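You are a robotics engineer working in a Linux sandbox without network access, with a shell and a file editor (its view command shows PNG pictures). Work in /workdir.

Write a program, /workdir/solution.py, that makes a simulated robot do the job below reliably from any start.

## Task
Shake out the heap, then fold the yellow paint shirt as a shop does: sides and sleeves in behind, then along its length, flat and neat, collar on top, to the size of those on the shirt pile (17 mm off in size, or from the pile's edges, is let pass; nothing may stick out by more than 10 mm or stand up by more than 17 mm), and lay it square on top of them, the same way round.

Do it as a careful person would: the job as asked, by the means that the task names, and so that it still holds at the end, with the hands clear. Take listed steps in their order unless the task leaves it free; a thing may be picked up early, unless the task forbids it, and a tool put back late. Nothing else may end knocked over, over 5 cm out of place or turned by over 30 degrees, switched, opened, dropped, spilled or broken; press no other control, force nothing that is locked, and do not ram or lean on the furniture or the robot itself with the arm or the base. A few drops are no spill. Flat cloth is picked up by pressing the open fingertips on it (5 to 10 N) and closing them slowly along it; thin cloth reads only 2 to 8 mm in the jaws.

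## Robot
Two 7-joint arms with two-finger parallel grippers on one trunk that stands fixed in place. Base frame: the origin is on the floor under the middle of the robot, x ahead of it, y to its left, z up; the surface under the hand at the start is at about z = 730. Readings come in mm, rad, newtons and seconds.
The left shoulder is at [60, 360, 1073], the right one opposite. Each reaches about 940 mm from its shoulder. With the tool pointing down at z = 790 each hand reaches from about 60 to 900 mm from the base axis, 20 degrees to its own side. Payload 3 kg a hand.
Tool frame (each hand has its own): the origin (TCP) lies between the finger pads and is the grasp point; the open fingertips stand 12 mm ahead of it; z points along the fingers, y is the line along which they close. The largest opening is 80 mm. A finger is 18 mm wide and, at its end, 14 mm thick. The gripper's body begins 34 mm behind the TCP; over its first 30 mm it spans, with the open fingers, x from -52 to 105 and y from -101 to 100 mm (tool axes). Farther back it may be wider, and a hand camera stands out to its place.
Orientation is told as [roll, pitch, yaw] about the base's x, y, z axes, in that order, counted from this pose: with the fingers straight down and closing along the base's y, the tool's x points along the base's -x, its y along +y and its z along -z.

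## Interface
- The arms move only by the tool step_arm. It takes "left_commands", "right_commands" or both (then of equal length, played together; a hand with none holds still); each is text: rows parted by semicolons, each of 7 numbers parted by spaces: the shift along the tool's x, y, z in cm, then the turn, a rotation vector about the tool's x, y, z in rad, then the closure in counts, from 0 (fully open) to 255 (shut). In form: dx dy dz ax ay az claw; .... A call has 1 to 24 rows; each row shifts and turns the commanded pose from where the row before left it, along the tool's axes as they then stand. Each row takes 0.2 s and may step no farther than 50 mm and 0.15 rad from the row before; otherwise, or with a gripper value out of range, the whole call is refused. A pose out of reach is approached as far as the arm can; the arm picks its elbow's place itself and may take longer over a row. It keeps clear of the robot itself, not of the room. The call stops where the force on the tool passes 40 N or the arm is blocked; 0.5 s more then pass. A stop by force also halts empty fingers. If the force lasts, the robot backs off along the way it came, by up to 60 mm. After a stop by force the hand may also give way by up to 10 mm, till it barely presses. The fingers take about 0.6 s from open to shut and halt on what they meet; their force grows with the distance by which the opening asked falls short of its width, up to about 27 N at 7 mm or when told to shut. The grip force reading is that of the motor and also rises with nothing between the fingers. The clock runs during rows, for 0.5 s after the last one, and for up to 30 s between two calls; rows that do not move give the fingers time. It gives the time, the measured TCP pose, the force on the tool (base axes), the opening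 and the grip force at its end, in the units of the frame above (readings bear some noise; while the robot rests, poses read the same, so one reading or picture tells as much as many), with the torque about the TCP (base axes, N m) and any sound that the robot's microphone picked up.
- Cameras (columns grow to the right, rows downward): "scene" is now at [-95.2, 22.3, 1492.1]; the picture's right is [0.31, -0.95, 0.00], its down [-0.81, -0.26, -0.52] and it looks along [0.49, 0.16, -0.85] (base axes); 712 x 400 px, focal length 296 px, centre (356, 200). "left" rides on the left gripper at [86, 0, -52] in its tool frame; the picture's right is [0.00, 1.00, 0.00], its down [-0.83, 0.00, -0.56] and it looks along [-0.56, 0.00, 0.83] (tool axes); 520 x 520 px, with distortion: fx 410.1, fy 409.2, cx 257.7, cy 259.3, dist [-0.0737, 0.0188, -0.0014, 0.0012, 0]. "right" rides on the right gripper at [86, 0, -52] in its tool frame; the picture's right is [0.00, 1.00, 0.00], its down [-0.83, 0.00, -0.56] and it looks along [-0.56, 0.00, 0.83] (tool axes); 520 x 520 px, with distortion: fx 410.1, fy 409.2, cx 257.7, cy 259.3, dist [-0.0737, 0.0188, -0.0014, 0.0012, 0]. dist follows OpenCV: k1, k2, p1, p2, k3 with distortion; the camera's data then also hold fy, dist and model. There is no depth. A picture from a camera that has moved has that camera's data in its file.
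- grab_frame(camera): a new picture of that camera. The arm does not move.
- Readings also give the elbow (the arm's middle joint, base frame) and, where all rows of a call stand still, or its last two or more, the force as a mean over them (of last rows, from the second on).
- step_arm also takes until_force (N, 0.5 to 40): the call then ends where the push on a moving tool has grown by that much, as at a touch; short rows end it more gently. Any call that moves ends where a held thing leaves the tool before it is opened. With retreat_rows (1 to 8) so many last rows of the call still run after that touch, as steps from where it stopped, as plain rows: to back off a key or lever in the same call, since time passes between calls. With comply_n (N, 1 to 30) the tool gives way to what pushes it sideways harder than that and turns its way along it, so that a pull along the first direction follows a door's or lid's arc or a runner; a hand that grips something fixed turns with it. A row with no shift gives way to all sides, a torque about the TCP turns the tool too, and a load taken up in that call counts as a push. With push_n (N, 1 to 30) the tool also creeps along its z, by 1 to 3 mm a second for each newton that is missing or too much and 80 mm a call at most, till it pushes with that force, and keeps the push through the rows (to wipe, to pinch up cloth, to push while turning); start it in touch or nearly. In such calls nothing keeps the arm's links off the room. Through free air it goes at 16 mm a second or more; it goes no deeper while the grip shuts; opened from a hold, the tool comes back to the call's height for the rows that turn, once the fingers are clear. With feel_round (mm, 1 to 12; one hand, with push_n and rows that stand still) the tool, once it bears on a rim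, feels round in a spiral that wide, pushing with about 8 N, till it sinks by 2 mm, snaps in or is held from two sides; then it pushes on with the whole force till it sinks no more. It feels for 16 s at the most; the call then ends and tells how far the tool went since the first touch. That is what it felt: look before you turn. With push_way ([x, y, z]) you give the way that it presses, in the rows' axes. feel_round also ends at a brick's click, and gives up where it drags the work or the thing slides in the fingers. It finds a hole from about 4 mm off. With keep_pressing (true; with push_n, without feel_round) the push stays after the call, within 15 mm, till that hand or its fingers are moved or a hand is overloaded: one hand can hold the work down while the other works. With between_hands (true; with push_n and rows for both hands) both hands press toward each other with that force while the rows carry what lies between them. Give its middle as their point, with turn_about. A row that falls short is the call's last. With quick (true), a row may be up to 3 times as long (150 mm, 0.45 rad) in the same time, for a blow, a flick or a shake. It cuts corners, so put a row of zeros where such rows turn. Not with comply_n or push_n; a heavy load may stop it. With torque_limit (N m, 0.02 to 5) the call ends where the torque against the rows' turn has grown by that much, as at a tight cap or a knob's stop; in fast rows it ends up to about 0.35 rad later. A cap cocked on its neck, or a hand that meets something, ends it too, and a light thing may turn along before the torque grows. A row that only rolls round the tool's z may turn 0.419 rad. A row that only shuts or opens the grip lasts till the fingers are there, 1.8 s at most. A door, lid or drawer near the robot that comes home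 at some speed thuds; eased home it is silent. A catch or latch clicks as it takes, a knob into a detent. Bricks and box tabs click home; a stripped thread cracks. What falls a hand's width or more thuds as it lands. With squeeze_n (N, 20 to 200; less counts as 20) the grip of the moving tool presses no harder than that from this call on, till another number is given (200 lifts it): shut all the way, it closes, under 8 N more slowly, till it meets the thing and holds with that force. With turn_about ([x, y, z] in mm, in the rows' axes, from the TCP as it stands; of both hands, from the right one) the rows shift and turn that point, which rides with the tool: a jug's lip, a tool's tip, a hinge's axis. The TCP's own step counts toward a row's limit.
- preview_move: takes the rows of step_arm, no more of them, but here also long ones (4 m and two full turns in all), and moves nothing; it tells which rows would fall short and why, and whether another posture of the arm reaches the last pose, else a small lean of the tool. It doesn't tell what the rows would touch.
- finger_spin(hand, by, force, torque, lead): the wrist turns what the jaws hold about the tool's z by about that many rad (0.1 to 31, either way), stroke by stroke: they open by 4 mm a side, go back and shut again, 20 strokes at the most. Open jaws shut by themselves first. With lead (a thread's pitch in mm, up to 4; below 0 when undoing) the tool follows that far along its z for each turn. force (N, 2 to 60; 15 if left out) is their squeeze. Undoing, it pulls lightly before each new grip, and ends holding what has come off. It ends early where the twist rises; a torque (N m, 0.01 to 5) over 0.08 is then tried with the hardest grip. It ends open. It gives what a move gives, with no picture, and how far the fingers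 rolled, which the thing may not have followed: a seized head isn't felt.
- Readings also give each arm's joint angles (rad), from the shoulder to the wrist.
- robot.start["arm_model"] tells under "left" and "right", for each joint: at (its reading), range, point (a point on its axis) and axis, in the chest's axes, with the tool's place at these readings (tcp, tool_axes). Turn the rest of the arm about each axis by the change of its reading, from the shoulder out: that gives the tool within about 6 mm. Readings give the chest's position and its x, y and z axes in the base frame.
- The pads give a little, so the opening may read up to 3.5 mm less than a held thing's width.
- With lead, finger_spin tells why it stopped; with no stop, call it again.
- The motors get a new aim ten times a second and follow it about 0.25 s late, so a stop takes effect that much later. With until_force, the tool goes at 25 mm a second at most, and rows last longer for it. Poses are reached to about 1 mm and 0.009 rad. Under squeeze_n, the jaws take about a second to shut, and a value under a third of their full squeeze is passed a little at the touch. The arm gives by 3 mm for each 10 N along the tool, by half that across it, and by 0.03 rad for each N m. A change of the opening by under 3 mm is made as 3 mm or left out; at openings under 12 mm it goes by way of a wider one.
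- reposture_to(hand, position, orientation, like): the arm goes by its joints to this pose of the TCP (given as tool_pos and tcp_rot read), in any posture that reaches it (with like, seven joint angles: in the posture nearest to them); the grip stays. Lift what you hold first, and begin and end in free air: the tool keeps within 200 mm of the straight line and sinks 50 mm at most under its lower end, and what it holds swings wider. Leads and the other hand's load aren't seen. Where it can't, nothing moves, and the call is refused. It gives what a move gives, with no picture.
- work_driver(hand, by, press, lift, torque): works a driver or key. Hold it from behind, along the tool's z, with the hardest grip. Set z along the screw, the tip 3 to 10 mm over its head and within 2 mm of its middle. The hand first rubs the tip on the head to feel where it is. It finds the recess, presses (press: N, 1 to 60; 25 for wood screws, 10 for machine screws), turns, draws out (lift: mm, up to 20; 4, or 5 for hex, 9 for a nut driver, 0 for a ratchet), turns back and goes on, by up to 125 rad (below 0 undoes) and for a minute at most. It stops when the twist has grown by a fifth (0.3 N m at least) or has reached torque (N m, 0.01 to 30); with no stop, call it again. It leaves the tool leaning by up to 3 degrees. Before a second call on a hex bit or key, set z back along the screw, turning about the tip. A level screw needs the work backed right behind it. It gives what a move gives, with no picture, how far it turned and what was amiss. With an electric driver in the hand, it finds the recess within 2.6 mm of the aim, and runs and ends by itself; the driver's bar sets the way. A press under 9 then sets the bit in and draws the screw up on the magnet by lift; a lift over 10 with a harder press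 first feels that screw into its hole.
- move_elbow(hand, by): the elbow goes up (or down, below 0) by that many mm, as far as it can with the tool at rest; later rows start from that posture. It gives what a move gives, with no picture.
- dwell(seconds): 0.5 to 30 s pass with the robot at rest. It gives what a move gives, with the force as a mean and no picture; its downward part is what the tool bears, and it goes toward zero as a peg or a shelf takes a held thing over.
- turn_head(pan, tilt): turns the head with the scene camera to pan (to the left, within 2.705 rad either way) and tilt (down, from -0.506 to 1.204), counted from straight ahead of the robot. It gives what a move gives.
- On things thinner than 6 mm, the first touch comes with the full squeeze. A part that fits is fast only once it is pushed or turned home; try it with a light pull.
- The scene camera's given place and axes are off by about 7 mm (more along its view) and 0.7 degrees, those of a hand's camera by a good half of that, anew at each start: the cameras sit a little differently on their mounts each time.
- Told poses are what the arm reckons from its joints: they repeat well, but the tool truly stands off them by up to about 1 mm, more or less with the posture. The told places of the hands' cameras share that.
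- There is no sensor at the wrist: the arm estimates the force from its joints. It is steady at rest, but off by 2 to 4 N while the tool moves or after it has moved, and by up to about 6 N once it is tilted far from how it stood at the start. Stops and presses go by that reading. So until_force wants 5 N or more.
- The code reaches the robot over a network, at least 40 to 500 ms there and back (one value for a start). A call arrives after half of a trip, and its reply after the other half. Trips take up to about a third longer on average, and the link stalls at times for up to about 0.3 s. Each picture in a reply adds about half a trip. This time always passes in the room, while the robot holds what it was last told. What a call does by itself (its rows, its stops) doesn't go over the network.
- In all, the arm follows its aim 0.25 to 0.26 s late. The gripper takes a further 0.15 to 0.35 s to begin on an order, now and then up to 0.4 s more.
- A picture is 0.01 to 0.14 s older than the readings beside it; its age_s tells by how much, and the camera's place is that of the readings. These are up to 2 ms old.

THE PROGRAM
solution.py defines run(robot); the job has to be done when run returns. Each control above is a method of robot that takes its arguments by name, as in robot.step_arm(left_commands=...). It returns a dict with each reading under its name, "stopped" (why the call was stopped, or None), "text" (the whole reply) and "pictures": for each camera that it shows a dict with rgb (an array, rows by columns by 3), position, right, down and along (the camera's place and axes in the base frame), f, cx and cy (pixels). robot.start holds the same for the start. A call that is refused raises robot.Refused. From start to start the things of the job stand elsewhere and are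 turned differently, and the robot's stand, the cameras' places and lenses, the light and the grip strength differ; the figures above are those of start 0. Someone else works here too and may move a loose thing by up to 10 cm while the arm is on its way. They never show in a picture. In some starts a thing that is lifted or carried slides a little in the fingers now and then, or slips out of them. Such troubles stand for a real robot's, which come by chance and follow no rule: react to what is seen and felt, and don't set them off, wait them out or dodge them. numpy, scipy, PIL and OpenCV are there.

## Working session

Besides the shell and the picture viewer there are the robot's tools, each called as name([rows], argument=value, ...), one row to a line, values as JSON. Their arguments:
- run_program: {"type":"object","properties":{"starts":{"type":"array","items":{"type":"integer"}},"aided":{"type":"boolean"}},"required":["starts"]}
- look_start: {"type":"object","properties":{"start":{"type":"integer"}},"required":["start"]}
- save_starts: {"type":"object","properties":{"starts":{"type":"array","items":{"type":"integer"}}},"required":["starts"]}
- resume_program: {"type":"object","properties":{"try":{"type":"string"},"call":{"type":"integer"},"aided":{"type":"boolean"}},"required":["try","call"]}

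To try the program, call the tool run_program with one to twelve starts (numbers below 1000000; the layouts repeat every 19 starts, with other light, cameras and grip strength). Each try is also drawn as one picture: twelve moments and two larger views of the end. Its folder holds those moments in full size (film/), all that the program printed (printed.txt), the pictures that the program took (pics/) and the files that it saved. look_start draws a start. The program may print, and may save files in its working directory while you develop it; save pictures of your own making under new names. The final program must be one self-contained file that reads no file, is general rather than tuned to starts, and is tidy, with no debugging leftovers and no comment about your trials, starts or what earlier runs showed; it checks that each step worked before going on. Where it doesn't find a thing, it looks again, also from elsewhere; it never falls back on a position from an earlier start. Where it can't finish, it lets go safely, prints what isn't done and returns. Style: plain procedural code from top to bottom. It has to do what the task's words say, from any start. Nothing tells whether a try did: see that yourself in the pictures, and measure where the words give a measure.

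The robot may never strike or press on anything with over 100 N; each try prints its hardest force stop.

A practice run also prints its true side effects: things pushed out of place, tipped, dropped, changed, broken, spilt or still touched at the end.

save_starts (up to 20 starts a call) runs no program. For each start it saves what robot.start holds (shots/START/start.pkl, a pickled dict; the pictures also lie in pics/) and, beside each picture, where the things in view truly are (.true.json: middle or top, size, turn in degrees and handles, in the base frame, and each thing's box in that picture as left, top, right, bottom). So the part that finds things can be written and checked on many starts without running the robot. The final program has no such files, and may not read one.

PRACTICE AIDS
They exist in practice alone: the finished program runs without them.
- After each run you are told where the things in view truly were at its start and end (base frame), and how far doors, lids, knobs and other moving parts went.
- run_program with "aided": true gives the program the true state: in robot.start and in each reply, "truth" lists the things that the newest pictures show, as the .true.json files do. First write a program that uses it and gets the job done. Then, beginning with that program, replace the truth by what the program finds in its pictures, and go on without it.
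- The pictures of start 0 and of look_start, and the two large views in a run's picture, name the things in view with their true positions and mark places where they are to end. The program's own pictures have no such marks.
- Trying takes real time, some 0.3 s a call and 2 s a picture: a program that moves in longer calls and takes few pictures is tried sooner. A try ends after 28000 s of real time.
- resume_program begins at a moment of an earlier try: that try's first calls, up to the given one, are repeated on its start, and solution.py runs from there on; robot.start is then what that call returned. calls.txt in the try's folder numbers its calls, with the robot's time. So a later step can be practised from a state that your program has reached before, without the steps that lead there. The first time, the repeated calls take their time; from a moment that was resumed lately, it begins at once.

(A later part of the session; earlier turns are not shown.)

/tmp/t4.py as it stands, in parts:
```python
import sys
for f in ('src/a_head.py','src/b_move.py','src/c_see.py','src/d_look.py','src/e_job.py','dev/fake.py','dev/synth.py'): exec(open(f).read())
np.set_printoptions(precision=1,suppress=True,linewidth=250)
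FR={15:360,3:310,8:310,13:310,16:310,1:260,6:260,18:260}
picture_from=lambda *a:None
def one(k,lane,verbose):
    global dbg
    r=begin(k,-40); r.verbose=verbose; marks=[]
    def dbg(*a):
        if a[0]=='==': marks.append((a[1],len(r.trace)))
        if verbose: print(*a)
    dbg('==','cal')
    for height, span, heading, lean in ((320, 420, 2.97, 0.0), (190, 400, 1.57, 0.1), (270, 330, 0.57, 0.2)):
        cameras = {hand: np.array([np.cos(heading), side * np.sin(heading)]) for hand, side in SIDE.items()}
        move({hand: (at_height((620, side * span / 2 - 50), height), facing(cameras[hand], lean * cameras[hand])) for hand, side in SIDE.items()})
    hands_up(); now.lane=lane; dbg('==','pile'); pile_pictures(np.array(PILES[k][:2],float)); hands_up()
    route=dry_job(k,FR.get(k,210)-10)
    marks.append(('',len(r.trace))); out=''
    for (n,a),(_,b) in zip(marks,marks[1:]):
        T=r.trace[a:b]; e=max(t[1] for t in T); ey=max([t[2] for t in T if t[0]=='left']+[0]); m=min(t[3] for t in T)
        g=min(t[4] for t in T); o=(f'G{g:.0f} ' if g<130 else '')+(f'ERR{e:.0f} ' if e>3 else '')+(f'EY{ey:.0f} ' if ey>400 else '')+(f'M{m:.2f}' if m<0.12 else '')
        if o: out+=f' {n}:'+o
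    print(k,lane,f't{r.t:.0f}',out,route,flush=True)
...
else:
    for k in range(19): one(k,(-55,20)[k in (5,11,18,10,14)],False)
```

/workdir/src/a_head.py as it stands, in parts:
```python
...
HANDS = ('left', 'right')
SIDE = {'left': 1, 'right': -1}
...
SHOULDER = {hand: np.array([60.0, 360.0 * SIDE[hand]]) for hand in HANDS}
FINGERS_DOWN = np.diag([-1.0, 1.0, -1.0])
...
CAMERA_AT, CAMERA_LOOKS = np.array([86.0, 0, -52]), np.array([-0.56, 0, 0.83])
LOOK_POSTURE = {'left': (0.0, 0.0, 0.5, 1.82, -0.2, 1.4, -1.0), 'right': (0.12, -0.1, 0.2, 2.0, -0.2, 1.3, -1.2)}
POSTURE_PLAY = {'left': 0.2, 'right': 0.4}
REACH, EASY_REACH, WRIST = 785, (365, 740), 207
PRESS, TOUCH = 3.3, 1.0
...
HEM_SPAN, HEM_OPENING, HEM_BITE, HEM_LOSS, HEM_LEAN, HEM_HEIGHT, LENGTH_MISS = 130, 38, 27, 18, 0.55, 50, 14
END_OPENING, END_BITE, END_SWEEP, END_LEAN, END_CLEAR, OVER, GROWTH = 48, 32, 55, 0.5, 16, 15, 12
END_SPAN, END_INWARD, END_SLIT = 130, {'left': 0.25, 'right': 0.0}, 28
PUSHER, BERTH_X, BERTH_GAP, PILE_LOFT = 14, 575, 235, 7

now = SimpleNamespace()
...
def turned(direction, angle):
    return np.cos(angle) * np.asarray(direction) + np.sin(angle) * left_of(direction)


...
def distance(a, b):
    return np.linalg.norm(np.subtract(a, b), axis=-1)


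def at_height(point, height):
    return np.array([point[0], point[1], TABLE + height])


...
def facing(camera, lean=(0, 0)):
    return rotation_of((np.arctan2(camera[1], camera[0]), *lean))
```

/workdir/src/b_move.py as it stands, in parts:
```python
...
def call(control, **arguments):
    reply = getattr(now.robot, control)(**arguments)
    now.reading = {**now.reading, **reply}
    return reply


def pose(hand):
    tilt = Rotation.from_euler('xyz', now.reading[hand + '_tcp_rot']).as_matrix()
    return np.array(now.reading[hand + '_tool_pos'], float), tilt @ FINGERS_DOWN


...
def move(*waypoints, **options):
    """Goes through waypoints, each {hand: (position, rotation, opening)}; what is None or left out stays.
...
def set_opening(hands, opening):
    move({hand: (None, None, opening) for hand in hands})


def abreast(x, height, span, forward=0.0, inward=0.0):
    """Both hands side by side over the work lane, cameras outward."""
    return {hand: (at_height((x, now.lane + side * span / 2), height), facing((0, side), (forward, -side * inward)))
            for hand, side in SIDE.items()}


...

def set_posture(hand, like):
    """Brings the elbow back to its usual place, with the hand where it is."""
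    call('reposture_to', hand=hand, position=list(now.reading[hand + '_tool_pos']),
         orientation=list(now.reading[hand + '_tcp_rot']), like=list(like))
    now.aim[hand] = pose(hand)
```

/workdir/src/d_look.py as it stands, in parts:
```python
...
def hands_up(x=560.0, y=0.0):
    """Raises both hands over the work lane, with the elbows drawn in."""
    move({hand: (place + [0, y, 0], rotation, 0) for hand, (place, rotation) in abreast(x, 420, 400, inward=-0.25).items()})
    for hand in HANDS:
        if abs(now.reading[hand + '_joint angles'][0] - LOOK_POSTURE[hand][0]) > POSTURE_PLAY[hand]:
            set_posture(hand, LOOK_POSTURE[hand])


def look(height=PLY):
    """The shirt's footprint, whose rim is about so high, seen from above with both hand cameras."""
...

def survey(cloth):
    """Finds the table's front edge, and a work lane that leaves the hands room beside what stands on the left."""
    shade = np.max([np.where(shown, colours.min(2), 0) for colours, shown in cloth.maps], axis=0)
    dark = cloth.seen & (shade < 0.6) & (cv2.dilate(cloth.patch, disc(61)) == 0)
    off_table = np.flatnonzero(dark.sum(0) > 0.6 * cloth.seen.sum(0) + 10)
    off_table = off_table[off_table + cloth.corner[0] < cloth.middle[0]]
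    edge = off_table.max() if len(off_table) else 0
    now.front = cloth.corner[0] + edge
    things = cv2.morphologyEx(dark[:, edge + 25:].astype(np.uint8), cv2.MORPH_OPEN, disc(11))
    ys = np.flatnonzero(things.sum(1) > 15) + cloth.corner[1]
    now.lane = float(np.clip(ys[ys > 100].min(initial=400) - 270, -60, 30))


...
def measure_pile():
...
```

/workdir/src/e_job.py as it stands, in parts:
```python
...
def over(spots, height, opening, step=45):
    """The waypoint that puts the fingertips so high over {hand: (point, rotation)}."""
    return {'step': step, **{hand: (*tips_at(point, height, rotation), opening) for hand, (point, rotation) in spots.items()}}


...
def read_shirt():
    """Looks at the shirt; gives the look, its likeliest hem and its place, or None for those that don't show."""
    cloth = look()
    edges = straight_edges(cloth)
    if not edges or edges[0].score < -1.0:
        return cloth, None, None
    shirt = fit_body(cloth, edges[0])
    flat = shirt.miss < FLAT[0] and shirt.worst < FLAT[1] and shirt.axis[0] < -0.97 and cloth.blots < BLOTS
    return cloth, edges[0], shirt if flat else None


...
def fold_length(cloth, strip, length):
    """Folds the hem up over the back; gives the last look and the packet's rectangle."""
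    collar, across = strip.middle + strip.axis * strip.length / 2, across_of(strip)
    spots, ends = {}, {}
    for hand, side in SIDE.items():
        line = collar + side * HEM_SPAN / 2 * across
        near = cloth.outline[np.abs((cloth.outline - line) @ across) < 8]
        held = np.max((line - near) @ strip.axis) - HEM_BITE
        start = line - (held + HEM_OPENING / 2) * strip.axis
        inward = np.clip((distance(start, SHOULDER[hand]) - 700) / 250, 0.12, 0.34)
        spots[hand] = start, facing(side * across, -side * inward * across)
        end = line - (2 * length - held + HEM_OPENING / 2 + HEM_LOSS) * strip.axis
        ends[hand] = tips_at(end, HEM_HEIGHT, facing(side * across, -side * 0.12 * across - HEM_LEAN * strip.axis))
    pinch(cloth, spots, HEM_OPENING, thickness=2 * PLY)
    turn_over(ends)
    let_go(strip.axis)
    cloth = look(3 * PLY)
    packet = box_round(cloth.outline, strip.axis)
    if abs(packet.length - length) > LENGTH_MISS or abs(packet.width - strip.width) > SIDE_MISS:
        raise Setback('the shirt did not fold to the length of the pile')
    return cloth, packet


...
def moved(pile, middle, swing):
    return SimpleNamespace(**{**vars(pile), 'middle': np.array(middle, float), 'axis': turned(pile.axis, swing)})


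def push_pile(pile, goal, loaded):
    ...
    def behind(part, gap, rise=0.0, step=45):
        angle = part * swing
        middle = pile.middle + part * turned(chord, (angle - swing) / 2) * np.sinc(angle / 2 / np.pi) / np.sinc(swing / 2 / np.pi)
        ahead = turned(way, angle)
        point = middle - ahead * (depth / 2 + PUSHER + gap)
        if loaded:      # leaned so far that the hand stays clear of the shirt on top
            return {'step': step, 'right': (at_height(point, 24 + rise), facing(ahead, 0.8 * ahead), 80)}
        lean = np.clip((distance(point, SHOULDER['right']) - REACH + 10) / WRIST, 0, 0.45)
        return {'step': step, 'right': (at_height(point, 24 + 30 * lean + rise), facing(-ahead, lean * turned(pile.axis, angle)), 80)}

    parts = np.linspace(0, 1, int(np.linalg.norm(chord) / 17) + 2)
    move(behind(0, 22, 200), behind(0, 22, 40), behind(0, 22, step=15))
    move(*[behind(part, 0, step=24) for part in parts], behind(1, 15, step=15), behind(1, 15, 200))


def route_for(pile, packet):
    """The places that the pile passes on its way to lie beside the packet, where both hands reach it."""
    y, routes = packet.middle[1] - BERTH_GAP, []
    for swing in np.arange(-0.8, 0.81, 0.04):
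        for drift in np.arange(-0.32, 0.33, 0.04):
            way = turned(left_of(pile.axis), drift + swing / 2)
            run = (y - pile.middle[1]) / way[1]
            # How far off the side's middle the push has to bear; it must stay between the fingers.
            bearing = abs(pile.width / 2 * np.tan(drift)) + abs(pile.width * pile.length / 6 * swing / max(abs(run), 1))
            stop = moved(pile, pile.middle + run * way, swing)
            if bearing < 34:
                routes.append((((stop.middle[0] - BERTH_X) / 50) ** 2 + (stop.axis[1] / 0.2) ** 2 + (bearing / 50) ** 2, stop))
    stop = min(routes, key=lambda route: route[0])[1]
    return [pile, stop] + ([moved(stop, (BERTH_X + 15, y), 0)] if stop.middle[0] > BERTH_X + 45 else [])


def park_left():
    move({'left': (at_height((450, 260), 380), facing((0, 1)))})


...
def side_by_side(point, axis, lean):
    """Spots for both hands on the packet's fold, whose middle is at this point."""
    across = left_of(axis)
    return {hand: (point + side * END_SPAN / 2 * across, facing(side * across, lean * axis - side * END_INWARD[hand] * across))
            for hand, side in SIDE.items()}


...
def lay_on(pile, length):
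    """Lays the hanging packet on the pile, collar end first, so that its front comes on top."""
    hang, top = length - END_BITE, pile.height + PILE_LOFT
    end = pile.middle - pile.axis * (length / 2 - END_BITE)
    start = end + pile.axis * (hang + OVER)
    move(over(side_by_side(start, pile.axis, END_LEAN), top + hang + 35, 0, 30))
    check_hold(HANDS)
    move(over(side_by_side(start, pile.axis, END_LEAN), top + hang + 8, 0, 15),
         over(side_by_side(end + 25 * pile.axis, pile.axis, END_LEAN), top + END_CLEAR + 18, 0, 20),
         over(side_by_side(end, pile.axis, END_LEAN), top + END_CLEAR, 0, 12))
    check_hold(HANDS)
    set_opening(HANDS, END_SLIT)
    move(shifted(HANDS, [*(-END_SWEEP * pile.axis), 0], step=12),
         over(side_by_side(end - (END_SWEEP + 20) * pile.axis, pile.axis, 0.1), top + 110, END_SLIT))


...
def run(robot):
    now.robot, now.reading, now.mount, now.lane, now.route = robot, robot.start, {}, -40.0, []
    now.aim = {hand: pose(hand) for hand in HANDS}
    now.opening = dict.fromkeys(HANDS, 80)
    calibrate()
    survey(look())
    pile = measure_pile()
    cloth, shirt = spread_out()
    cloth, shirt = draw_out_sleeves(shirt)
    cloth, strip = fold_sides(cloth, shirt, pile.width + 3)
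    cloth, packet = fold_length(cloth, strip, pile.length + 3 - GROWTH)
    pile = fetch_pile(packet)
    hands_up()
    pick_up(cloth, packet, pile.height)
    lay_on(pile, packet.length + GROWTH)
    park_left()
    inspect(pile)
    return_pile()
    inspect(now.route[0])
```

```bash
cd /workdir && python - <<'EOF'
def sub(f,a,b):
    s=open(f).read(); assert s.count(a)==1,(f,a,s.count(a)); open(f,'w').write(s.replace(a,b))
sub('src/e_job.py','''        if loaded:      # leaned so far that the hand stays clear of the shirt on top
            return {'step': step, 'right': (at_height(point, 24 + rise), facing(ahead, 0.8 * ahead), 80)}
        lean = np.clip((distance(point, SHOULDER['right']) - REACH + 10) / WRIST, 0, 0.45)
        return {'step': step, 'right': (at_height(point, 24 + 30 * lean + rise), facing(-ahead, lean * turned(pile.axis, angle)), 80)}

    parts = np.linspace(0, 1, int(np.linalg.norm(chord) / 17) + 2)
    move(behind(0, 22, 200), behind(0, 22, 40), behind(0, 22, step=15))
    move(*[behind(part, 0, step=24) for part in parts], behind(1, 15, step=15), behind(1, 15, 200))
''','''        if way[1] < -0.7:
            height, rotation = 24, facing(ahead, 0.8 * ahead)
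        elif loaded:
            height, rotation = 32, facing(-ahead, 0.4 * ahead)
        else:
            lean = np.clip((distance(point, SHOULDER['right']) - REACH + 10) / WRIST, 0, 0.45)
            height, rotation = 24 + 30 * lean, facing(-ahead, lean * turned(pile.axis, angle))
        return {'step': step, 'right': (at_height(point, height + rise), rotation, 80)}

    parts = np.linspace(0, 1, int(np.linalg.norm(chord) / 17) + 2)
    move(behind(0, 18, 130), behind(0, 18, 40), behind(0, 18, step=15))
    move(*[behind(part, 0, step=24) for part in parts], behind(1, 12, step=15), behind(1, 12, 130))
''')
sub('src/e_job.py',"over(side_by_side(end - (END_SWEEP + 20) * pile.axis, pile.axis, 0.1), top + 110, END_SLIT))","over(side_by_side(end - (END_SWEEP + 10) * pile.axis, pile.axis, -0.1), top + 110, END_SLIT))")
sub('src/a_head.py',"PUSHER, BERTH_X, BERTH_GAP, PILE_LOFT = 14, 575, 235, 7","PUSHER, BERTH_X, BERTH_GAP, PILE_LOFT = 14, 580, 235, 7")
sub('src/e_job.py',"([moved(stop, (BERTH_X + 15, y), 0)] if stop.middle[0] > BERTH_X + 45 else [])","([moved(stop, (BERTH_X, y), 0)] if stop.middle[0] > BERTH_X + 35 else [])")
sub('src/d_look.py','''def survey(cloth):
    """Finds the table's front edge, and a work lane that leaves the hands room beside what stands on the left."""''','''def survey(cloth, pile):
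    """Finds the table's front edge, and a work lane that leaves room beside the pile and what stands on the left."""''')
sub('src/d_look.py',"    now.lane = float(np.clip(ys[ys > 100].min(initial=400) - 270, -60, 30))",
"""    pile_edge = pile.middle[1] + np.abs(pile.axis[::-1]) @ (pile.length, pile.width) / 2
    now.lane = float(np.clip(min(ys[ys > 100].min(initial=400) - 270, max(pile_edge + 275, -50)), -70, 0))""")
sub('src/e_job.py',"    survey(look())\n    pile = measure_pile()\n","    cloth = look()\n    pile = measure_pile()\n    survey(cloth, pile)\n")
sub('/tmp/t4.py',"one(k,(-55,20)[k in (5,11,18,10,14)],False)","one(k,{1:-8,11:-14,6:-60,12:-50}.get(k,-50),False)")
sub('/tmp/t4.py',"picture_from=lambda *a:None","picture_from=lambda *a:None\nimport os\nif os.environ.get('OUT'): LOOK_POSTURE['right']=(-1.4,0.45,1.9,1.96,-0.62,1.5,-0.92)")
EOF
python /tmp/t4.py > /tmp/o1.txt 2>&1 & OUT=1 python /tmp/t4.py > /tmp/o2.txt 2>&1; wait; cat /tmp/o1.txt /tmp/o2.txt
```

```text
0 -50 t246  s2:G128 EY409  lay:ERR52 M0.00 [([666, -536], 8), ([583, -285], 1)]
1 -8 t244  s2:EY423  lay:ERR35 M0.00 insp:EY569  ret:EY569  [([652, -419], 30), ([593, -243], 2)]
SETBACK lay a move was out of reach
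2 -50 t243  s2:G128 EY409  lay:ERR24 M0.00 [([574, -487], 30), ([557, -285], -2)]
3 -50 t247  r1:ERR4  r2:ERR4  r3:ERR4  s2:G128 EY409  lay:ERR45 M0.00 [([726, -529], 34), ([588, -285], 2)]
4 -50 t245  r2:EY404  s2:G128 EY409  lay:ERR51 M0.00 [([647, -500], 13), ([584, -285], 2)]
5 -50 t244  s2:G128 EY409  lay:ERR63 M0.00 [([544, -453], -10), ([574, -285], -1)]
6 -60 t263  slv:G129  s2:G127 EY405  lay:ERR46 M0.00 ret:ERR21 M0.00 [([708, -500], 0), ([631, -295], 5), ([580, -295], 5)]
7 -50 t265  s2:G128 EY409  lay:ERR55 M0.00 ret:ERR5 M0.00 [([691, -539], -15), ([650, -285], 1), ([580, -285], 1)]
8 -50 t266  r1:ERR4  r2:ERR4  r3:ERR4  s2:G128 EY409  lay:G126 M0.00 insp:EY575  ret:ERR22 EY575 M0.00 [([820, -499], 11), ([688, -285], 16), ([580, -285], 16)]
9 -50 t245  r2:EY400  s2:G128 EY409  lay:ERR71 M0.00 [([592, -507], 33), ([566, -285], -1)]
10 -50 t244  s2:G128 EY409  lay:ERR53 M0.00 [([583, -479], 0), ([583, -285], 0)]
11 -14 t261  r2:EY409  s2:EY420  lay:ERR49 M0.00 insp:EY566  ret:ERR32 EY566 M0.00 [([641, -417], -20), ([636, -249], 1), ([580, -249], 1)]
12 -50 t248  s2:G128 EY409  lay:ERR64 M0.00 [([457, -577], -15), ([574, -285], -1)]
13 -50 t245  r1:ERR4  r2:ERR4  r3:ERR4  s2:G128 EY409  lay:ERR42 M0.00 [([663, -508], 20), ([592, -285], 2)]
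14 -50 t245  s2:G128 EY409  lay:ERR44 M0.00 [([638, -514], 0), ([592, -285], 0)]
SETBACK ret a move was out of reach
15 -50 t259  slv:G119  s1:G118  s2:G96 EY403  len:M0.00 lay:ERR47 M0.00 ret:ERR24 M0.00 [([784, -509], -25), ([779, -285], 5), ([580, -285], 5)]
16 -50 t251  r1:ERR4  r2:ERR4  r3:ERR4  s2:G128 EY409  lay:ERR33 M0.00 [([749, -610], 10), ([598, -285], 3)]
SETBACK lay a move was out of reach
Traceback (most recent call last):
  File "<string>", line 14, in step
  File "<string>", line 380, in lay_on
  File "<string>", line 65, in move
  File "<string>", line 43, in play
Setback: a move was out of reach

During handling of the above exception, another exception occurred:

Traceback (most recent call last):
  File "/tmp/t4.py", line 28, in <module>
    for k in range(19): one(k,{1:-8,11:-14,6:-60,12:-50}.get(k,-50),False)
                        ~~~^^^^^^^^^^^^^^^^^^^^^^^^^^^^^^^^^^^^^^^^^^^^^^^
  File "/tmp/t4.py", line 19, in one
    route=dry_job(k,FR.get(k,210)-10)
  File "<string>", line 38, in dry_job
  File "<string>", line 15, in step
  File "<string>", line 65, in move
  File "<string>", line 43, in play
Setback: a move was out of reach
0 -50 t246  s2:EY409  [([666, -536], 8), ([583, -285], 1)]
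1 -8 t244  s2:EY423  insp:EY569  ret:EY569  [([652, -419], 30), ([593, -243], 2)]
SETBACK len a move was out of reach
Traceback (most recent call last):
  File "<string>", line 14, in step
  File "<string>", line 274, in fold_length
  File "<string>", line 30, in look
  File "<string>", line 69, in hands_up
  File "<string>", line 65, in move
  File "<string>", line 43, in play
Setback: a move was out of reach

During handling of the above exception, another exception occurred:

Traceback (most recent call last):
  File "/tmp/t4.py", line 28, in <module>
    for k in range(19): one(k,{1:-8,11:-14,6:-60,12:-50}.get(k,-50),False)
                        ~~~^^^^^^^^^^^^^^^^^^^^^^^^^^^^^^^^^^^^^^^^^^^^^^^
  File "/tmp/t4.py", line 19, in one
    route=dry_job(k,FR.get(k,210)-10)
  File "<string>", line 31, in dry_job
  File "<string>", line 15, in step
  File "<string>", line 65, in move
  File "<string>", line 43, in play
Setback: a move was out of reach
```

```bash
cd /workdir && grep -h -B4 -A4 "reposture_to" runs/00[5-9]*/log.txt | cut -c1-200 | head -70
```

```text
[78] t=142.5 real=182 step_arm  fold_length>look>hands_up
     l [560.1, 140.1, 1150.5] aim [ 560.  140. 1150.] F [0.9, 1.4, 0.5] w 0.0 q [ 0.4  0.   0.1  1.8 -0.2  1.4 -1. ] ey 318.7
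     r [558.7, -260.1, 1149.3] aim [ 560. -260. 1150.] F [-0.9, 0.5, -0.4] w 0.0 q [ 0.5 -0.1 -0.2  2.  -0.3  1.3 -1.2] ey -356.9
     T top_z=841 own_corners=[[464, 63, 731], [392, 54, 731], [336, 157, 731], [440, -18, 731]] lies_open=0.2 neck=[301, 81, 735]
[79] t=143.9 real=183 reposture_to  look>hands_up>set_posture
     l [560.3, 140.1, 1150.5] aim [ 560.   140.  1150.2] F [0.4, 0.9, 0.5] w 0.0 q [ 0.4  0.   0.1  1.8 -0.2  1.4 -1. ] ey 318.7
     r [559.2, -260.0, 1149.2] aim [ 559.6 -260.  1149.8] F [-0.4, 0.3, -0.7] w 0.0 q [ 0.5 -0.1 -0.2  2.  -0.3  1.3 -1.2] ey -356.9
     T top_z=841 own_corners=[[464, 63, 731], [392, 54, 731], [336, 157, 731], [440, -18, 731]] lies_open=0.2 neck=[301, 81, 735]
[80] t=145.3 real=185 reposture_to  look>hands_up>set_posture
     l [560.3, 139.9, 1150.4] aim [ 560.3  140.1 1150.5] F [-0.1, 0.2, 1.2] w 0.0 q [ 0.4  0.   0.1  1.8 -0.2  1.4 -1. ] ey 318.7
     r [559.1, -260.6, 1148.8] aim [ 559.6 -260.  1149.8] F [-0.3, -0.6, -1.6] w 0.0 q [ 0.1 -0.1  0.2  2.  -0.2  1.3 -1.2] ey -341.9
     T top_z=841 own_corners=[[464, 63, 731], [392, 54, 731], [336, 157, 731], [440, -18, 731]] lies_open=0.2 neck=[301, 81, 735]
RES box_round {'middle': [657.5, -60.0], 'axis': [1.0, -0.0], 'length': 225.0, 'width': 184.0}
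--
[78] t=161.9 real=192 step_arm  fold_length>look>hands_up
     l [561.6, 140.0, 1149.4] aim [ 560.  140. 1150.] F [-0.7, 1.2, -0.8] w 0.0 q [ 0.3  0.   0.2  1.8 -0.2  1.4 -1. ] ey 318.0
     r [559.4, -260.3, 1149.4] aim [ 560. -260. 1150.] F [-1.9, 1.7, -1.1] w 0.0 q [ 0.3 -0.1 -0.   2.  -0.2  1.3 -1.2] ey -350.2
     T top_z=841 own_corners=[[312, 23, 731], [384, 32, 731], [440, -71, 731], [336, 104, 731]] lies_open=0.2 neck=[475, 5, 735]
[79] t=164.2 real=194 reposture_to  look>hands_up>set_posture
     l [561.6, 140.0, 1149.7] aim [ 560.5  140.  1149.8] F [-1.0, 0.4, -1.1] w 0.0 q [ 0.3  0.   0.2  1.8 -0.2  1.4 -1. ] ey 318.0
     r [559.4, -260.4, 1149.4] aim [ 559.8 -260.1 1149.8] F [-2.0, 1.6, -1.0] w 0.0 q [ 0.3 -0.1 -0.   2.  -0.2  1.3 -1.2] ey -350.2
     T top_z=841 own_corners=[[312, 23, 731], [384, 32, 731], [440, -71, 731], [336, 104, 731]] lies_open=0.2 neck=[475, 5, 735]
RES box_round {'middle': [657.5, -60.0], 'axis': [1.0, -0.0], 'length': 225.0, 'width': 184.0}
--
[78] t=173.8 real=201 step_arm  fold_length>look>hands_up
     l [559.8, 139.8, 1149.8] aim [ 560.  140. 1150.] F [1.0, 0.4, 0.4] w 0.0 q [ 0.4  0.   0.1  1.8 -0.2  1.4 -1. ] ey 319.0
     r [559.6, -260.7, 1149.1] aim [ 560. -260. 1150.] F [-0.3, -0.8, 0.2] w 0.0 q [ 0.6 -0.1 -0.3  2.  -0.3  1.3 -1.2] ey -358.9
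     T top_z=841 own_corners=[[564, 13, 731], [492, 4, 731], [436, 107, 731], [540, -68, 731]] lies_open=0.2 neck=[401, 31, 735]
[79] t=175.6 real=203 reposture_to  look>hands_up>set_posture
     l [560.3, 140.1, 1149.8] aim [ 559.9  139.9 1149.9] F [0.7, 0.3, 0.2] w 0.0 q [ 0.4  0.   0.1  1.8 -0.2  1.4 -1. ] ey 319.0
     r [560.1, -260.2, 1149.5] aim [ 559.9 -260.2 1149.7] F [-0.5, -0.1, 0.4] w 0.0 q [ 0.6 -0.1 -0.3  2.  -0.3  1.3 -1.2] ey -357.9
     T top_z=841 own_corners=[[564, 13, 731], [492, 4, 731], [436, 107, 731], [540, -68, 731]] lies_open=0.2 neck=[401, 31, 735]
[80] t=177.5 real=205 reposture_to  look>hands_up>set_posture
     l [560.2, 140.0, 1149.7] aim [ 560.3  140.1 1149.8] F [1.5, 0.5, 0.8] w 0.0 q [ 0.4  0.   0.1  1.8 -0.2  1.4 -1. ] ey 319.0
     r [560.7, -260.9, 1149.7] aim [ 559.9 -260.2 1149.7] F [0.4, -0.7, 0.0] w 0.0 q [ 0.1 -0.1  0.2  2.  -0.2  1.3 -1.2] ey -342.2
     T top_z=841 own_corners=[[564, 13, 731], [492, 4, 731], [436, 107, 731], [540, -68, 731]] lies_open=0.2 neck=[401, 31, 735]
RES box_round {'middle': [657.5, -60.0], 'axis': [1.0, -0.0], 'length': 225.0, 'width': 184.0}
--
[39] t=63.0 real=97 step_arm  dry_job>hands_up
     l [560.6, 139.4, 1149.8] aim [ 560.  140. 1150.] F [-0.6, -0.8, -1.4] w 0.0 q [ 0.2  0.   0.3  1.8 -0.2  1.4 -1. ] ey 319.1
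     r [561.3, -259.3, 1149.9] aim [ 560. -260. 1150.] F [1.1, -0.5, -0.7] w 0.0 q [ 0.1 -0.1  0.2  2.  -0.2  1.3 -1.2] ey -340.0
     T top_z=841 own_corners=[[312, 23, 731], [384, 32, 731], [440, -71, 731], [336, 104, 731]] lies_open=0.2 neck=[475, 5, 735]
[40] t=64.9 real=99 reposture_to  dry_job>hands_up>set_posture
     l [560.7, 139.4, 1150.0] aim [ 560.2  139.8 1149.9] F [-0.5, -0.8, -1.4] w 0.0 q [ 0.2  0.   0.3  1.8 -0.2  1.4 -1. ] ey 319.1
     r [561.4, -259.4, 1149.9] aim [ 560.4 -259.8 1150. ] F [1.3, -1.0, -0.6] w 0.0 q [ 0.1 -0.1  0.2  2.  -0.2  1.3 -1.2] ey -340.0
     T top_z=841 own_corners=[[312, 23, 731], [384, 32, 731], [440, -71, 731], [336, 104, 731]] lies_open=0.2 neck=[475, 5, 735]
== r2
--
[64] t=119.4 real=155 step_arm  dry_job>look>hands_up
     l [560.9, 139.6, 1149.2] aim [ 560.  140. 1150.] F [0.2, 0.4, -2.0] w 0.0 q [ 0.1  0.   0.4  1.8 -0.2  1.4 -1. ] ey 320.3
     r [559.0, -260.5, 1148.8] aim [ 560. -260. 1150.] F [0.4, 0.9, 0.5] w 0.0 q [-0.4 -0.2  0.6  2.  -0.2  1.3 -1.3] ey -323.0
     T top_z=841 own_corners=[[312, 23, 731], [384, 32, 731], [440, -71, 731], [336, 104, 731]] lies_open=0.2 neck=[475, 5, 735]
[65] t=121.0 real=156 reposture_to  look>hands_up>set_posture
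     l [560.8, 139.5, 1149.3] aim [ 560.3  139.9 1149.8] F [-0.8, 0.5, -0.9] w 0.0 q [ 0.1  0.   0.4  1.8 -0.2  1.4 -1. ] ey 320.1
     r [559.3, -260.3, 1149.0] aim [ 559.7 -260.1 1149.6] F [0.3, 1.3, 0.8] w 0.0 q [ 0.1 -0.1  0.2  2.  -0.2  1.3 -1.2] ey -340.0
     T top_z=841 own_corners=[[312, 23, 731], [384, 32, 731], [440, -71, 731], [336, 104, 731]] lies_open=0.2 neck=[475, 5, 735]
== s2
--
[87] t=163.3 real=204 step_arm  fold_length>look>hands_up
     l [560.0, 139.3, 1150.8] aim [ 560.  140. 1150.] F [0.4, 1.2, -1.7] w 0.0 q [-0.6  0.1  1.1  1.8 -0.3  1.4 -1. ] ey 329.0
     r [559.9, -260.8, 1149.6] aim [ 560. -260. 1150.] F [0.4, 0.3, -1.1] w 0.0 q [-0.2 -0.1  0.5  2.  -0.2  1.3 -1.3] ey -330.0
     T top_z=841 own_corners=[[312, 23, 731], [384, 32, 731], [440, -71, 731], [336, 104, 731]] lies_open=0.2 neck=[475, 5, 735]
[88] t=166.0 real=207 reposture_to  look>hands_up>set_posture
     l [559.9, 139.7, 1150.6] aim [ 560.   139.8 1150.2] F [0.0, 2.2, -1.5] w 0.0 q [-0.3  0.   0.8  1.8 -0.2  1.4 -1. ] ey 323.0
     r [559.7, -260.9, 1149.5] aim [ 560.  -260.2 1149.9] F [0.9, 0.5, -0.9] w 0.0 q [-0.2 -0.1  0.5  2.  -0.2  1.3 -1.3] ey -329.9
     T top_z=841 own_corners=[[312, 23, 731], [384, 32, 731], [440, -71, 731], [336, 104, 731]] lies_open=0.2 neck=[475, 5, 735]
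RES box_round {'middle': [472.5, -60.0], 'axis': [-1.0, 0.0], 'length': 225.0, 'width': 184.0}
--
[78] t=148.5 real=184 step_arm  fold_length>look>hands_up
     l [560.1, 142.8, 1148.2] aim [ 560.  142. 1150.] F [-1.4, 0.1, 0.4] w 0.0 q [ 0.4  0.   0.1  1.8 -0.2  1.4 -1. ] ey 319.0
```

```bash
cd /workdir && cat dev/dry.py dev/elb.py; python /tmp/t4.py 15 -50 | cut -c1-250 | sed -n '/== slv/,/== fetch/p;/== ret/,$p'
```

```text
_play = play
def play(paths, **o):
    return _play({h: [(np.array([p[0], p[1], max(p[2], 865)]), R, w) for p, R, w in path] for h, path in paths.items()}, **o)
def run(robot):
    k = layout(robot); dbg('LAYOUT', k)
    now.robot, now.reading, now.mount, now.lane = robot, robot.start, {}, -40.0
    now.aim = {hand: pose(hand) for hand in HANDS}
    now.opening = dict.fromkeys(HANDS, 80)
    calibrate(); dbg('MOUNT', now.mount)
    c = look(); survey(c); dbg('SURVEY', now.front, now.lane, {h: g[0] for h, g in tip_grips(c).items()})
    pile = measure_pile(); hands_up()
    dry_job(k, k in (0, 3, 16, 12, 8, 7), now.front, pile)
    pile_pictures(pile.middle)
import sys,re
for d in sys.argv[2:]:
    print('==',d); tag=None
    for l in open(d+'/log.txt'):
        if l.startswith('['): tag=' '.join(l.split()[:2])
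        if l.startswith('     '+sys.argv[1]) and 'snap' not in tag:
            g=re.findall(r'\[([^\]]*)\]',l); f=lambda s,n:','.join(f'{float(v):.{n}f}' for v in s.split(','))
            print(tag.ljust(14),f(g[0],0).ljust(14),f(g[1],1).ljust(15),f(g[3],1).ljust(32),f(g[4],0))
== slv
117.5 gap141 | l [ 488 -183  745] err0 ey152..322 ex130 m0.71 dq0.13 q[ 0.7  0.9  0.1  1.7 -0.9  0.3 -1.5] | r [ 727 -173  743] err0 ey-340..-290 ex117 m0.78 dq0.12 q[ 0.2  0.9  0.1  1.5 -0.3  0.8 -2.6]
120.2 gap119 | l [ 491 -283  844] err0 ey116..147 ex255 m0.64 dq0.07 q[ 0.8  0.9  0.3  1.4 -0.7  0.6 -1.7] | r [ 730 -273  842] err0 ey-338..-297 ex324 m0.79 dq0.07 q[ 0.   0.7  0.1  1.7 -0.3  0.8 -2.8]
122.7 gap129 | l [495  75 930] err0 ey162..314 ex174 m0.72 dq0.16 q[ 0.   0.1  0.6  2.3 -0.1  0.7 -2.5] | r [ 720 -175  930] err0 ey-337..-325 ex298 m0.87 dq0.02 q[ 0.1  0.6  0.3  1.6 -0.2  1.  -2.8]
128.2 gap121 | l [730  78 776] err0 ey214..317 ex202 m0.59 dq0.19 q[ 0.2  1.   0.3  1.3 -0.5  1.  -2.5] | r [491 138 778] err0 ey-330..-141 ex137 m0.56 dq0.17 q[ 0.9  0.7 -0.1  1.9 -0.6  0.2 -1.8]
129.3 gap135 | l [730  78 842] err0 ey274..277 ex345 m0.77 dq0.06 q[ 0.2  0.9  0.3  1.3 -0.5  1.1 -2.5] | r [491 138 844] err0 ey-184..-170 ex222 m0.81 dq0.08 q[ 0.8  0.6  0.   2.  -0.5  0.3 -1.8]
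131.6 gap155 | l [720  75 930] err0 ey281..305 ex321 m0.85 dq0.02 q[ 0.1  0.7  0.4  1.4 -0.3  1.  -2.6] | r [ 495 -175  930] err0 ey-328..-210 ex137 m0.56 dq0.13 q[ 0.2  0.   0.2  2.5 -0.   0.7 -2.7]
134.9 gap270 | l [ 560  150 1150] err0 ey306..322 ex136 m1.08 dq0.12 q[ 0.2  0.   0.3  1.8 -0.2  1.4 -1. ] | r [ 560 -250 1150] err0 ey-339..-330 ex98 m0.58 dq0.12 q[ 0.1 -0.1  0.2  2.  -0.2  1.3 -1.2]
== s1
139.8 gap118 | l [775 105 853] err0 ey304..320 ex149 m0.82 dq0.12 q[ 0.1  0.9  0.4  1.3 -0.4  0.9 -2.6] | r [476 173 854] err0 ey-339..-173 ex93 m0.52 dq0.16 q[ 0.8  0.6  0.1  1.8 -0.6  0.6 -1.7]
141.3 gap127 | l [775 105 743] err0 ey294..301 ex362 m0.61 dq0.09 q[ 0.1  1.1  0.3  1.2 -0.4  0.8 -2.6] | r [476 173 744] err0 ey-158..-136 ex234 m0.88 dq0.10 q[ 0.9  0.8  0.1  1.7 -0.7  0.5 -1.6]
142.2 gap138 | l [775 105 739] err0 ey294..294 ex373 m0.60 dq0.01 q[ 0.1  1.1  0.3  1.2 -0.4  0.8 -2.6] | r [476 173 741] err0 ey-135..-135 ex247 m0.87 dq0.01 q[ 0.9  0.9  0.1  1.7 -0.7  0.4 -1.6]
143.1 gap138 | l [775 105 739] err0 ey294..294 ex373 m0.60 dq0.00 q[ 0.1  1.1  0.3  1.2 -0.4  0.8 -2.6] | r [476 173 741] err0 ey-135..-135 ex247 m0.87 dq0.00 q[ 0.9  0.9  0.1  1.7 -0.7  0.4 -1.6]
145.6 gap128 | l [772   7 765] err0 ey180..291 ex333 m0.44 dq0.09 q[ 0.6  1.3 -0.   0.9 -0.7  1.1 -2.2] | r [480 -47 779] err0 ey-390..-148 ex244 m0.55 dq0.28 q[-0.3  0.7  0.7  2.4 -0.5 -0.  -2.5]
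146.5 gap182 | l [772   7 765] err0 ey180..180 ex333 m0.44 dq0.00 q[ 0.6  1.3 -0.   0.9 -0.7  1.1 -2.2] | r [480 -47 779] err0 ey-390..-390 ex324 m0.55 dq0.00 q[-0.3  0.7  0.7  2.4 -0.5 -0.  -2.5]
148.0 gap176 | l [772 -18 845] err0 ey172..176 ex325 m0.35 dq0.12 q[ 0.6  1.2  0.   0.8 -0.7  1.2 -2.2] | r [480 -72 859] err0 ey-442..-403 ex273 m0.52 dq0.14 q[-0.7  0.6  1.1  2.5 -0.4  0.2 -2.5]
149.9 gap206 | l [720  75 930] err0 ey192..294 ex316 m0.67 dq0.20 q[ 0.1  0.7  0.3  1.4 -0.3  1.  -2.6] | r [ 480 -175  930] err0 ey-437..-400 ex156 m0.51 dq0.15 q[-1.3  0.2  1.7  2.5 -0.4  0.7 -2.5]
153.2 gap270 | l [ 560  150 1150] err0 ey295..321 ex136 m1.09 dq0.12 q[ 0.3  0.   0.2  1.8 -0.2  1.4 -1. ] | r [ 560 -250 1150] err0 ey-417..-391 ex120 m0.56 dq0.12 q[-1.8  0.2  2.2  2.  -0.4  1.4 -1.1]
   reposture left [-0.   0.   0.5  1.8 -0.2  1.4 -1. ]
   reposture right [ 0.1 -0.1  0.2  2.  -0.2  1.3 -1.2]
== s2
158.1 gap96 | l [ 476 -273  854] err0 ey135..322 ex127 m0.68 dq0.19 q[ 0.8  0.9  0.3  1.4 -0.7  0.8 -1.7] | r [ 776 -205  852] err0 ey-339..-328 ex117 m0.84 dq0.12 q[ 0.   0.8  0.3  1.4 -0.2  0.9 -2.8]
159.6 gap112 | l [ 476 -273  744] err0 ey112..125 ex254 m0.64 dq0.09 q[ 0.8  1.1  0.3  1.3 -0.8  0.7 -1.6] | r [ 776 -205  742] err0 ey-330..-326 ex360 m0.67 dq0.09 q[ 0.1  1.1  0.2  1.3 -0.3  0.8 -2.8]
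160.5 gap132 | l [ 476 -273  741] err0 ey111..111 ex259 m0.63 dq0.01 q[ 0.8  1.1  0.3  1.3 -0.8  0.7 -1.6] | r [ 776 -205  738] err0 ey-326..-326 ex374 m0.66 dq0.01 q[ 0.1  1.1  0.2  1.3 -0.3  0.8 -2.8]
161.4 gap132 | l [ 476 -273  741] err0 ey111..111 ex259 m0.63 dq0.00 q[ 0.8  1.1  0.3  1.3 -0.8  0.7 -1.6] | r [ 776 -205  738] err0 ey-326..-326 ex374 m0.66 dq0.00 q[ 0.1  1.1  0.2  1.3 -0.3  0.8 -2.8]
163.9 gap110 | l [477 -53 780] err0 ey121..245 ex260 m0.22 dq0.18 q[ 0.6  0.7  0.   2.2 -0.9 -0.4 -1.6] | r [ 773 -107  765] err0 ey-323..-210 ex341 m0.63 dq0.09 q[ 0.5  1.1 -0.1  1.2 -0.6  0.9 -2.3]
164.8 gap205 | l [477 -53 780] err0 ey219..219 ex284 m0.22 dq0.00 q[ 0.6  0.7  0.   2.2 -0.9 -0.4 -1.6] | r [ 773 -107  765] err0 ey-210..-210 ex341 m0.63 dq0.00 q[ 0.5  1.1 -0.1  1.2 -0.6  0.9 -2.3]
166.3 gap197 | l [477 -28 860] err0 ey229..315 ex277 m0.22 dq0.32 q[ 0.   0.5  0.5  2.3 -1.2 -0.1 -1.5] | r [773 -82 845] err0 ey-207..-202 ex328 m0.61 dq0.07 q[ 0.5  1.  -0.1  1.2 -0.6  1.  -2.3]
168.0 gap222 | l [480  75 930] err0 ey367..403 ex224 m0.66 dq0.37 q[-0.7  0.4  1.3  2.3 -0.6  0.8 -2.1] | r [ 720 -175  930] err0 ey-317..-229 ex296 m0.85 dq0.14 q[ 0.1  0.6  0.2  1.6 -0.1  0.9 -2.8]
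171.3 gap270 | l [ 560  150 1150] err0 ey309..397 ex129 m0.73 dq0.10 q[-1.3 -0.1  1.7  1.8 -0.2  1.4 -1.1] | r [ 560 -250 1150] err0 ey-344..-317 ex104 m0.97 dq0.12 q[ 0.2 -0.1  0.1  2.  -0.2  1.3 -1.2]
   reposture left [-0.   0.   0.5  1.8 -0.2  1.4 -1. ]
== len
173.8 gap174 | l [792  19 854] err0 ey287..323 ex165 m0.60 dq0.23 q[ 0.1  1.1  0.5  1.  -0.1  1.  -1.2] | r [ 792 -118  854] err0 ey-338..-300 ex132 m0.79 dq0.18 q[ 0.2  0.9  0.2  1.2  0.2  0.9 -1.4]
175.3 gap174 | l [792  19 747] err0 ey272..283 ex374 m0.37 dq0.10 q[ 0.2  1.4  0.5  0.8 -0.2  0.9 -1.2] | r [ 792 -118  747] err0 ey-297..-293 ex365 m0.58 dq0.09 q[ 0.2  1.2  0.2  1.1  0.2  0.8 -1.5]
176.2 gap174 | l [792  19 744] err0 ey271..271 ex374 m0.36 dq0.01 q[ 0.2  1.4  0.5  0.8 -0.2  0.9 -1.2] | r [ 792 -118  743] err0 ey-293..-293 ex375 m0.57 dq0.01 q[ 0.2  1.2  0.2  1.1  0.2  0.8 -1.5]
177.1 gap174 | l [792  19 740] err0 ey270..270 ex374 m0.35 dq0.01 q[ 0.2  1.4  0.5  0.8 -0.2  0.9 -1.2] | r [ 792 -118  740] err0 ey-293..-293 ex376 m0.56 dq0.01 q[ 0.2  1.2  0.2  1.1  0.2  0.8 -1.5]
178.0 gap174 | l [792  19 740] err0 ey270..270 ex374 m0.35 dq0.00 q[ 0.2  1.4  0.5  0.8 -0.2  0.9 -1.2] | r [ 792 -118  740] err0 ey-293..-293 ex376 m0.56 dq0.00 q[ 0.2  1.2  0.2  1.1  0.2  0.8 -1.5]
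181.7 gap146 | l [428  16 791] err0 ey179..308 ex161 m0.45 dq0.42 q[ 1.2  0.5 -0.4  2.3 -2.1  0.1  1.3] | r [ 428 -116  791] err0 ey-301..-147 ex142 m0.00 dq0.41 q[ 1.3  0.6 -0.6  2.8  0.  -0.6 -0.7]
182.6 gap146 | l [428  16 791] err0 ey179..179 ex179 m0.69 dq0.00 q[ 1.2  0.5 -0.4  2.3 -2.1  0.1  1.3] | r [ 428 -116  791] err0 ey-147..-147 ex159 m0.00 dq0.00 q[ 1.3  0.6 -0.6  2.8  0.  -0.6 -0.7]
184.1 gap146 | l [403  16 871] err0 ey184..247 ex137 m0.54 dq0.25 q[ 1.3  0.2 -0.6  2.5 -1.6  0.2  0.8] | r [ 403 -116  871] err0 ey-221..-151 ex93 m0.01 dq0.26 q[ 1.8  0.3 -1.   2.9  0.4 -0.4 -1.1]
186.4 gap175 | l [ 560  150 1150] err0 ey287..362 ex112 m0.47 dq0.55 q[ 1.2  0.  -0.8  1.8 -0.2  1.4 -1.1] | r [ 560 -250 1150] err0 ey-245..-215 ex-10 m0.20 dq0.59 q[ 2.1  0.4 -1.9  2.   0.1  1.3 -1.5]
   reposture left [-0.   0.   0.5  1.8 -0.2  1.4 -1. ]
   reposture right [ 0.1 -0.1  0.2  2.  -0.2  1.3 -1.2]
== fetch
== ret
245.2 gap246 | l [ 450  260 1110] err0 ey259..259 ex-27 m0.60 dq0.00 q[-0.5 -0.6  0.6  2.4  0.4  1.2 -1.6]
250.1 gap257 | r [ 429 -295  754] err24 ey-351..-279 ex58 m0.00 dq0.38 q[-0.   0.5  0.3  2.8  0.3 -0.6 -0.2]
SETBACK ret a move was out of reach
SETBACK ret a move was out of reach
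251.0 gap599 | l [ 450  260 1110] err0 ey259..259 ex-27 m0.60 dq0.00 q[-0.5 -0.6  0.6  2.4  0.4  1.2 -1.6] | r [ 429 -295  754] err0 ey-347..-347 ex286 m0.00 dq0.00 q[-0.   0.5  0.3  2.8  0.3 -0.6 -0.2]
252.1 gap596 | l [ 450  260 1170] err0 ey259..260 ex-30 m0.67 dq0.08 q[-0.5 -0.6  0.6  2.3  0.3  1.4 -1.6] | r [ 429 -295  814] err0 ey-345..-342 ex209 m0.09 dq0.15 q[-0.1  0.2  0.3  2.9  0.3 -0.4 -0.2]
255.4 gap271 | l [ 560  150 1150] err0 ey260..326 ex-22 m0.76 dq0.10 q[-0.7  0.   1.2  1.8 -0.2  1.4 -1. ] | r [ 560 -250 1150] err0 ey-327..-208 ex32 m0.13 dq1.65 q[ 2.1  0.3 -2.   2.   0.1  1.3 -1.4]
   reposture left [-0.   0.   0.5  1.8 -0.2  1.4 -1. ]
   reposture right [ 0.1 -0.1  0.2  2.  -0.2  1.3 -1.2]
== insp2
257.5 gap304 | r [ 679 -500 1062] err0 ey-380..-344 ex104 m0.91 dq0.11 q[-0.1  0.1 -0.1  2.1 -0.5  0.6 -1.4]
259.0 gap308 | r [ 677 -364 1046] err0 ey-371..-337 ex174 m0.94 dq0.23 q[ 0.1  0.2  0.   2.  -1.1  1.  -0.7]
15 -50.0 t259  slv:G119  s1:G118  s2:G96 EY403  len:M0.00 lay:ERR47 M0.00 ret:ERR24 M0.00 [([784, -509], -25), ([779, -285], 5), ([580, -285], 5)]
```

```bash
cd /workdir && python - <<'EOF'
def sub(f,a,b):
    s=open(f).read(); assert s.count(a)==1,(f,a,s.count(a)); open(f,'w').write(s.replace(a,b))
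sub('src/b_move.py','''def set_posture(hand, like):
    """Brings the elbow back to its usual place, with the hand where it is."""
    call('reposture_to', hand=hand, position=list(now.reading[hand + '_tool_pos']),
         orientation=list(now.reading[hand + '_tcp_rot']), like=list(like))
    now.aim[hand] = pose(hand)
''','''def unwind(hand, place, rotation):
    """Goes to a pose in free air by the joints, which brings elbow and wrist back to their usual posture."""
    try:
        call('reposture_to', hand=hand, position=place.tolist(), like=POSTURE[hand],
             orientation=Rotation.from_matrix(rotation @ FINGERS_DOWN).as_euler('xyz').tolist())
        now.aim[hand] = pose(hand)
    except now.robot.Refused:
        move({hand: (place, rotation)})
''')
sub('src/d_look.py','''    """Raises both hands over the work lane, with the elbows drawn in."""
    move({hand: (place + [0, y, 0], rotation, 0) for hand, (place, rotation) in abreast(x, 420, 400, inward=-0.25).items()})
    for hand in HANDS:
        if abs(now.reading[hand + '_joint angles'][0] - LOOK_POSTURE[hand][0]) > POSTURE_PLAY[hand]:
            set_posture(hand, LOOK_POSTURE[hand])
''','''    """Raises both hands over the work lane and shuts them."""
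    goals = abreast(x, 420, 400, inward=-0.25)
    for hand in sorted(HANDS, key=lambda hand: SIDE[hand] * (now.aim[hand][0][1] - now.lane)):
        unwind(hand, goals[hand][0] + [0, y, 0], goals[hand][1])
    if any(now.opening.values()):
        set_opening(HANDS, 0)
''')
sub('src/a_head.py',"""LOOK_POSTURE = {'left': (0.0, 0.0, 0.5, 1.82, -0.2, 1.4, -1.0), 'right': (0.12, -0.1, 0.2, 2.0, -0.2, 1.3, -1.2)}
POSTURE_PLAY = {'left': 0.2, 'right': 0.4}
""","""POSTURE = {'left': [0.0, 0.0, 0.5, 1.82, -0.2, 1.4, -1.0], 'right': [-1.4, 0.45, 1.9, 1.96, -0.62, 1.5, -0.92]}
""")
sub('src/e_job.py',"    move({'left': (at_height((450, 260), 380), facing((0, 1)))})","    unwind('left', at_height((560, 220), 400), facing((0, 1)))")
sub('src/e_job.py',"facing(side * across, -side * 0.12 * across - HEM_LEAN * strip.axis))","facing(side * across, -HEM_LEAN * strip.axis))")
sub('src/e_job.py',"""    park_left()
    while len(now.route) > 1:""","""    hands_up()
    park_left()
    while len(now.route) > 1:""")
sub('/tmp/t4.py',"import os\nif os.environ.get('OUT'): LOOK_POSTURE['right']=(-1.4,0.45,1.9,1.96,-0.62,1.5,-0.92)","")
sub('/tmp/t4.py',"    for k in range(19): one(","    for k in range(int(__import__('os').environ['PAR']),19,2): one(")
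sub('/tmp/t4.py',"T=r.trace[a:b];","T=r.trace[a:b] or [('',0,0,9,999)];")
EOF
PAR=0 python /tmp/t4.py > /tmp/o1.txt 2>&1 & PAR=1 python /tmp/t4.py > /tmp/o2.txt 2>&1; wait; cat /tmp/o1.txt /tmp/o2.txt
```

```text
0 -50 t221  s2:EY409  len:G130  [([666, -536], 8), ([583, -285], 1)]
2 -50 t218  s2:EY409  len:G130  [([574, -487], 30), ([557, -285], -2)]
4 -50 t219  s2:EY409  len:G130  [([647, -500], 13), ([584, -285], 2)]
SETBACK ret a move was out of reach
6 -60 t228  s2:EY405  len:G130  ret:ERR180 M0.00 [([708, -500], 0), ([631, -295], 5), ([580, -295], 5)]
SETBACK ret a move was out of reach
8 -50 t230  r1:ERR4  r2:ERR4  r3:ERR4  s2:EY409  len:G130  ret:ERR33 M0.00 [([820, -499], 11), ([688, -285], 16), ([580, -285], 16)]
10 -50 t219  s2:EY409  len:G130  [([583, -479], 0), ([583, -285], 0)]
12 -50 t222  s2:EY409  len:G130  [([457, -577], -15), ([574, -285], -1)]
14 -50 t220  s2:EY409  len:G130  [([638, -514], 0), ([592, -285], 0)]
16 -50 t225  r1:ERR4  r2:ERR4  r3:ERR4  s2:EY409  len:G130  [([749, -610], 10), ([598, -285], 3)]
18 -50 t220  s2:EY409  len:G130  [([620, -492], 0), ([587, -285], 0)]
1 -8 t219  s2:EY423  len:G130  [([652, -419], 30), ([593, -243], 2)]
3 -50 t221  r1:ERR4  r2:ERR4  r3:ERR4  s2:EY409  len:G130  [([726, -529], 34), ([588, -285], 2)]
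5 -50 t218  s2:EY409  len:G130  [([544, -453], -10), ([574, -285], -1)]
SETBACK ret a move was out of reach
7 -50 t229  s2:EY409  len:G130  ret:ERR176 M0.00 [([691, -539], -15), ([650, -285], 1), ([580, -285], 1)]
9 -50 t220  s2:EY409  len:G130  [([592, -507], 33), ([566, -285], -1)]
SETBACK ret a move was out of reach
11 -14 t226  s2:EY420  len:G130  ret:ERR181 M0.00 [([641, -417], -20), ([636, -249], 1), ([580, -249], 1)]
13 -50 t220  r1:ERR4  r2:ERR4  r3:ERR4  s2:EY409  len:G130  [([663, -508], 20), ([592, -285], 2)]
SETBACK ret a move was out of reach
15 -50 t230  slv:G122  s1:G128  s2:EY403  len:G130  fetch:M0.07 ret:ERR180 M0.00 [([784, -509], -25), ([779, -285], 5), ([580, -285], 5)]
17 -50 t221  s2:EY409  len:G130  lay:M0.06 [([518, -565], 30), ([517, -285], -7)]
```

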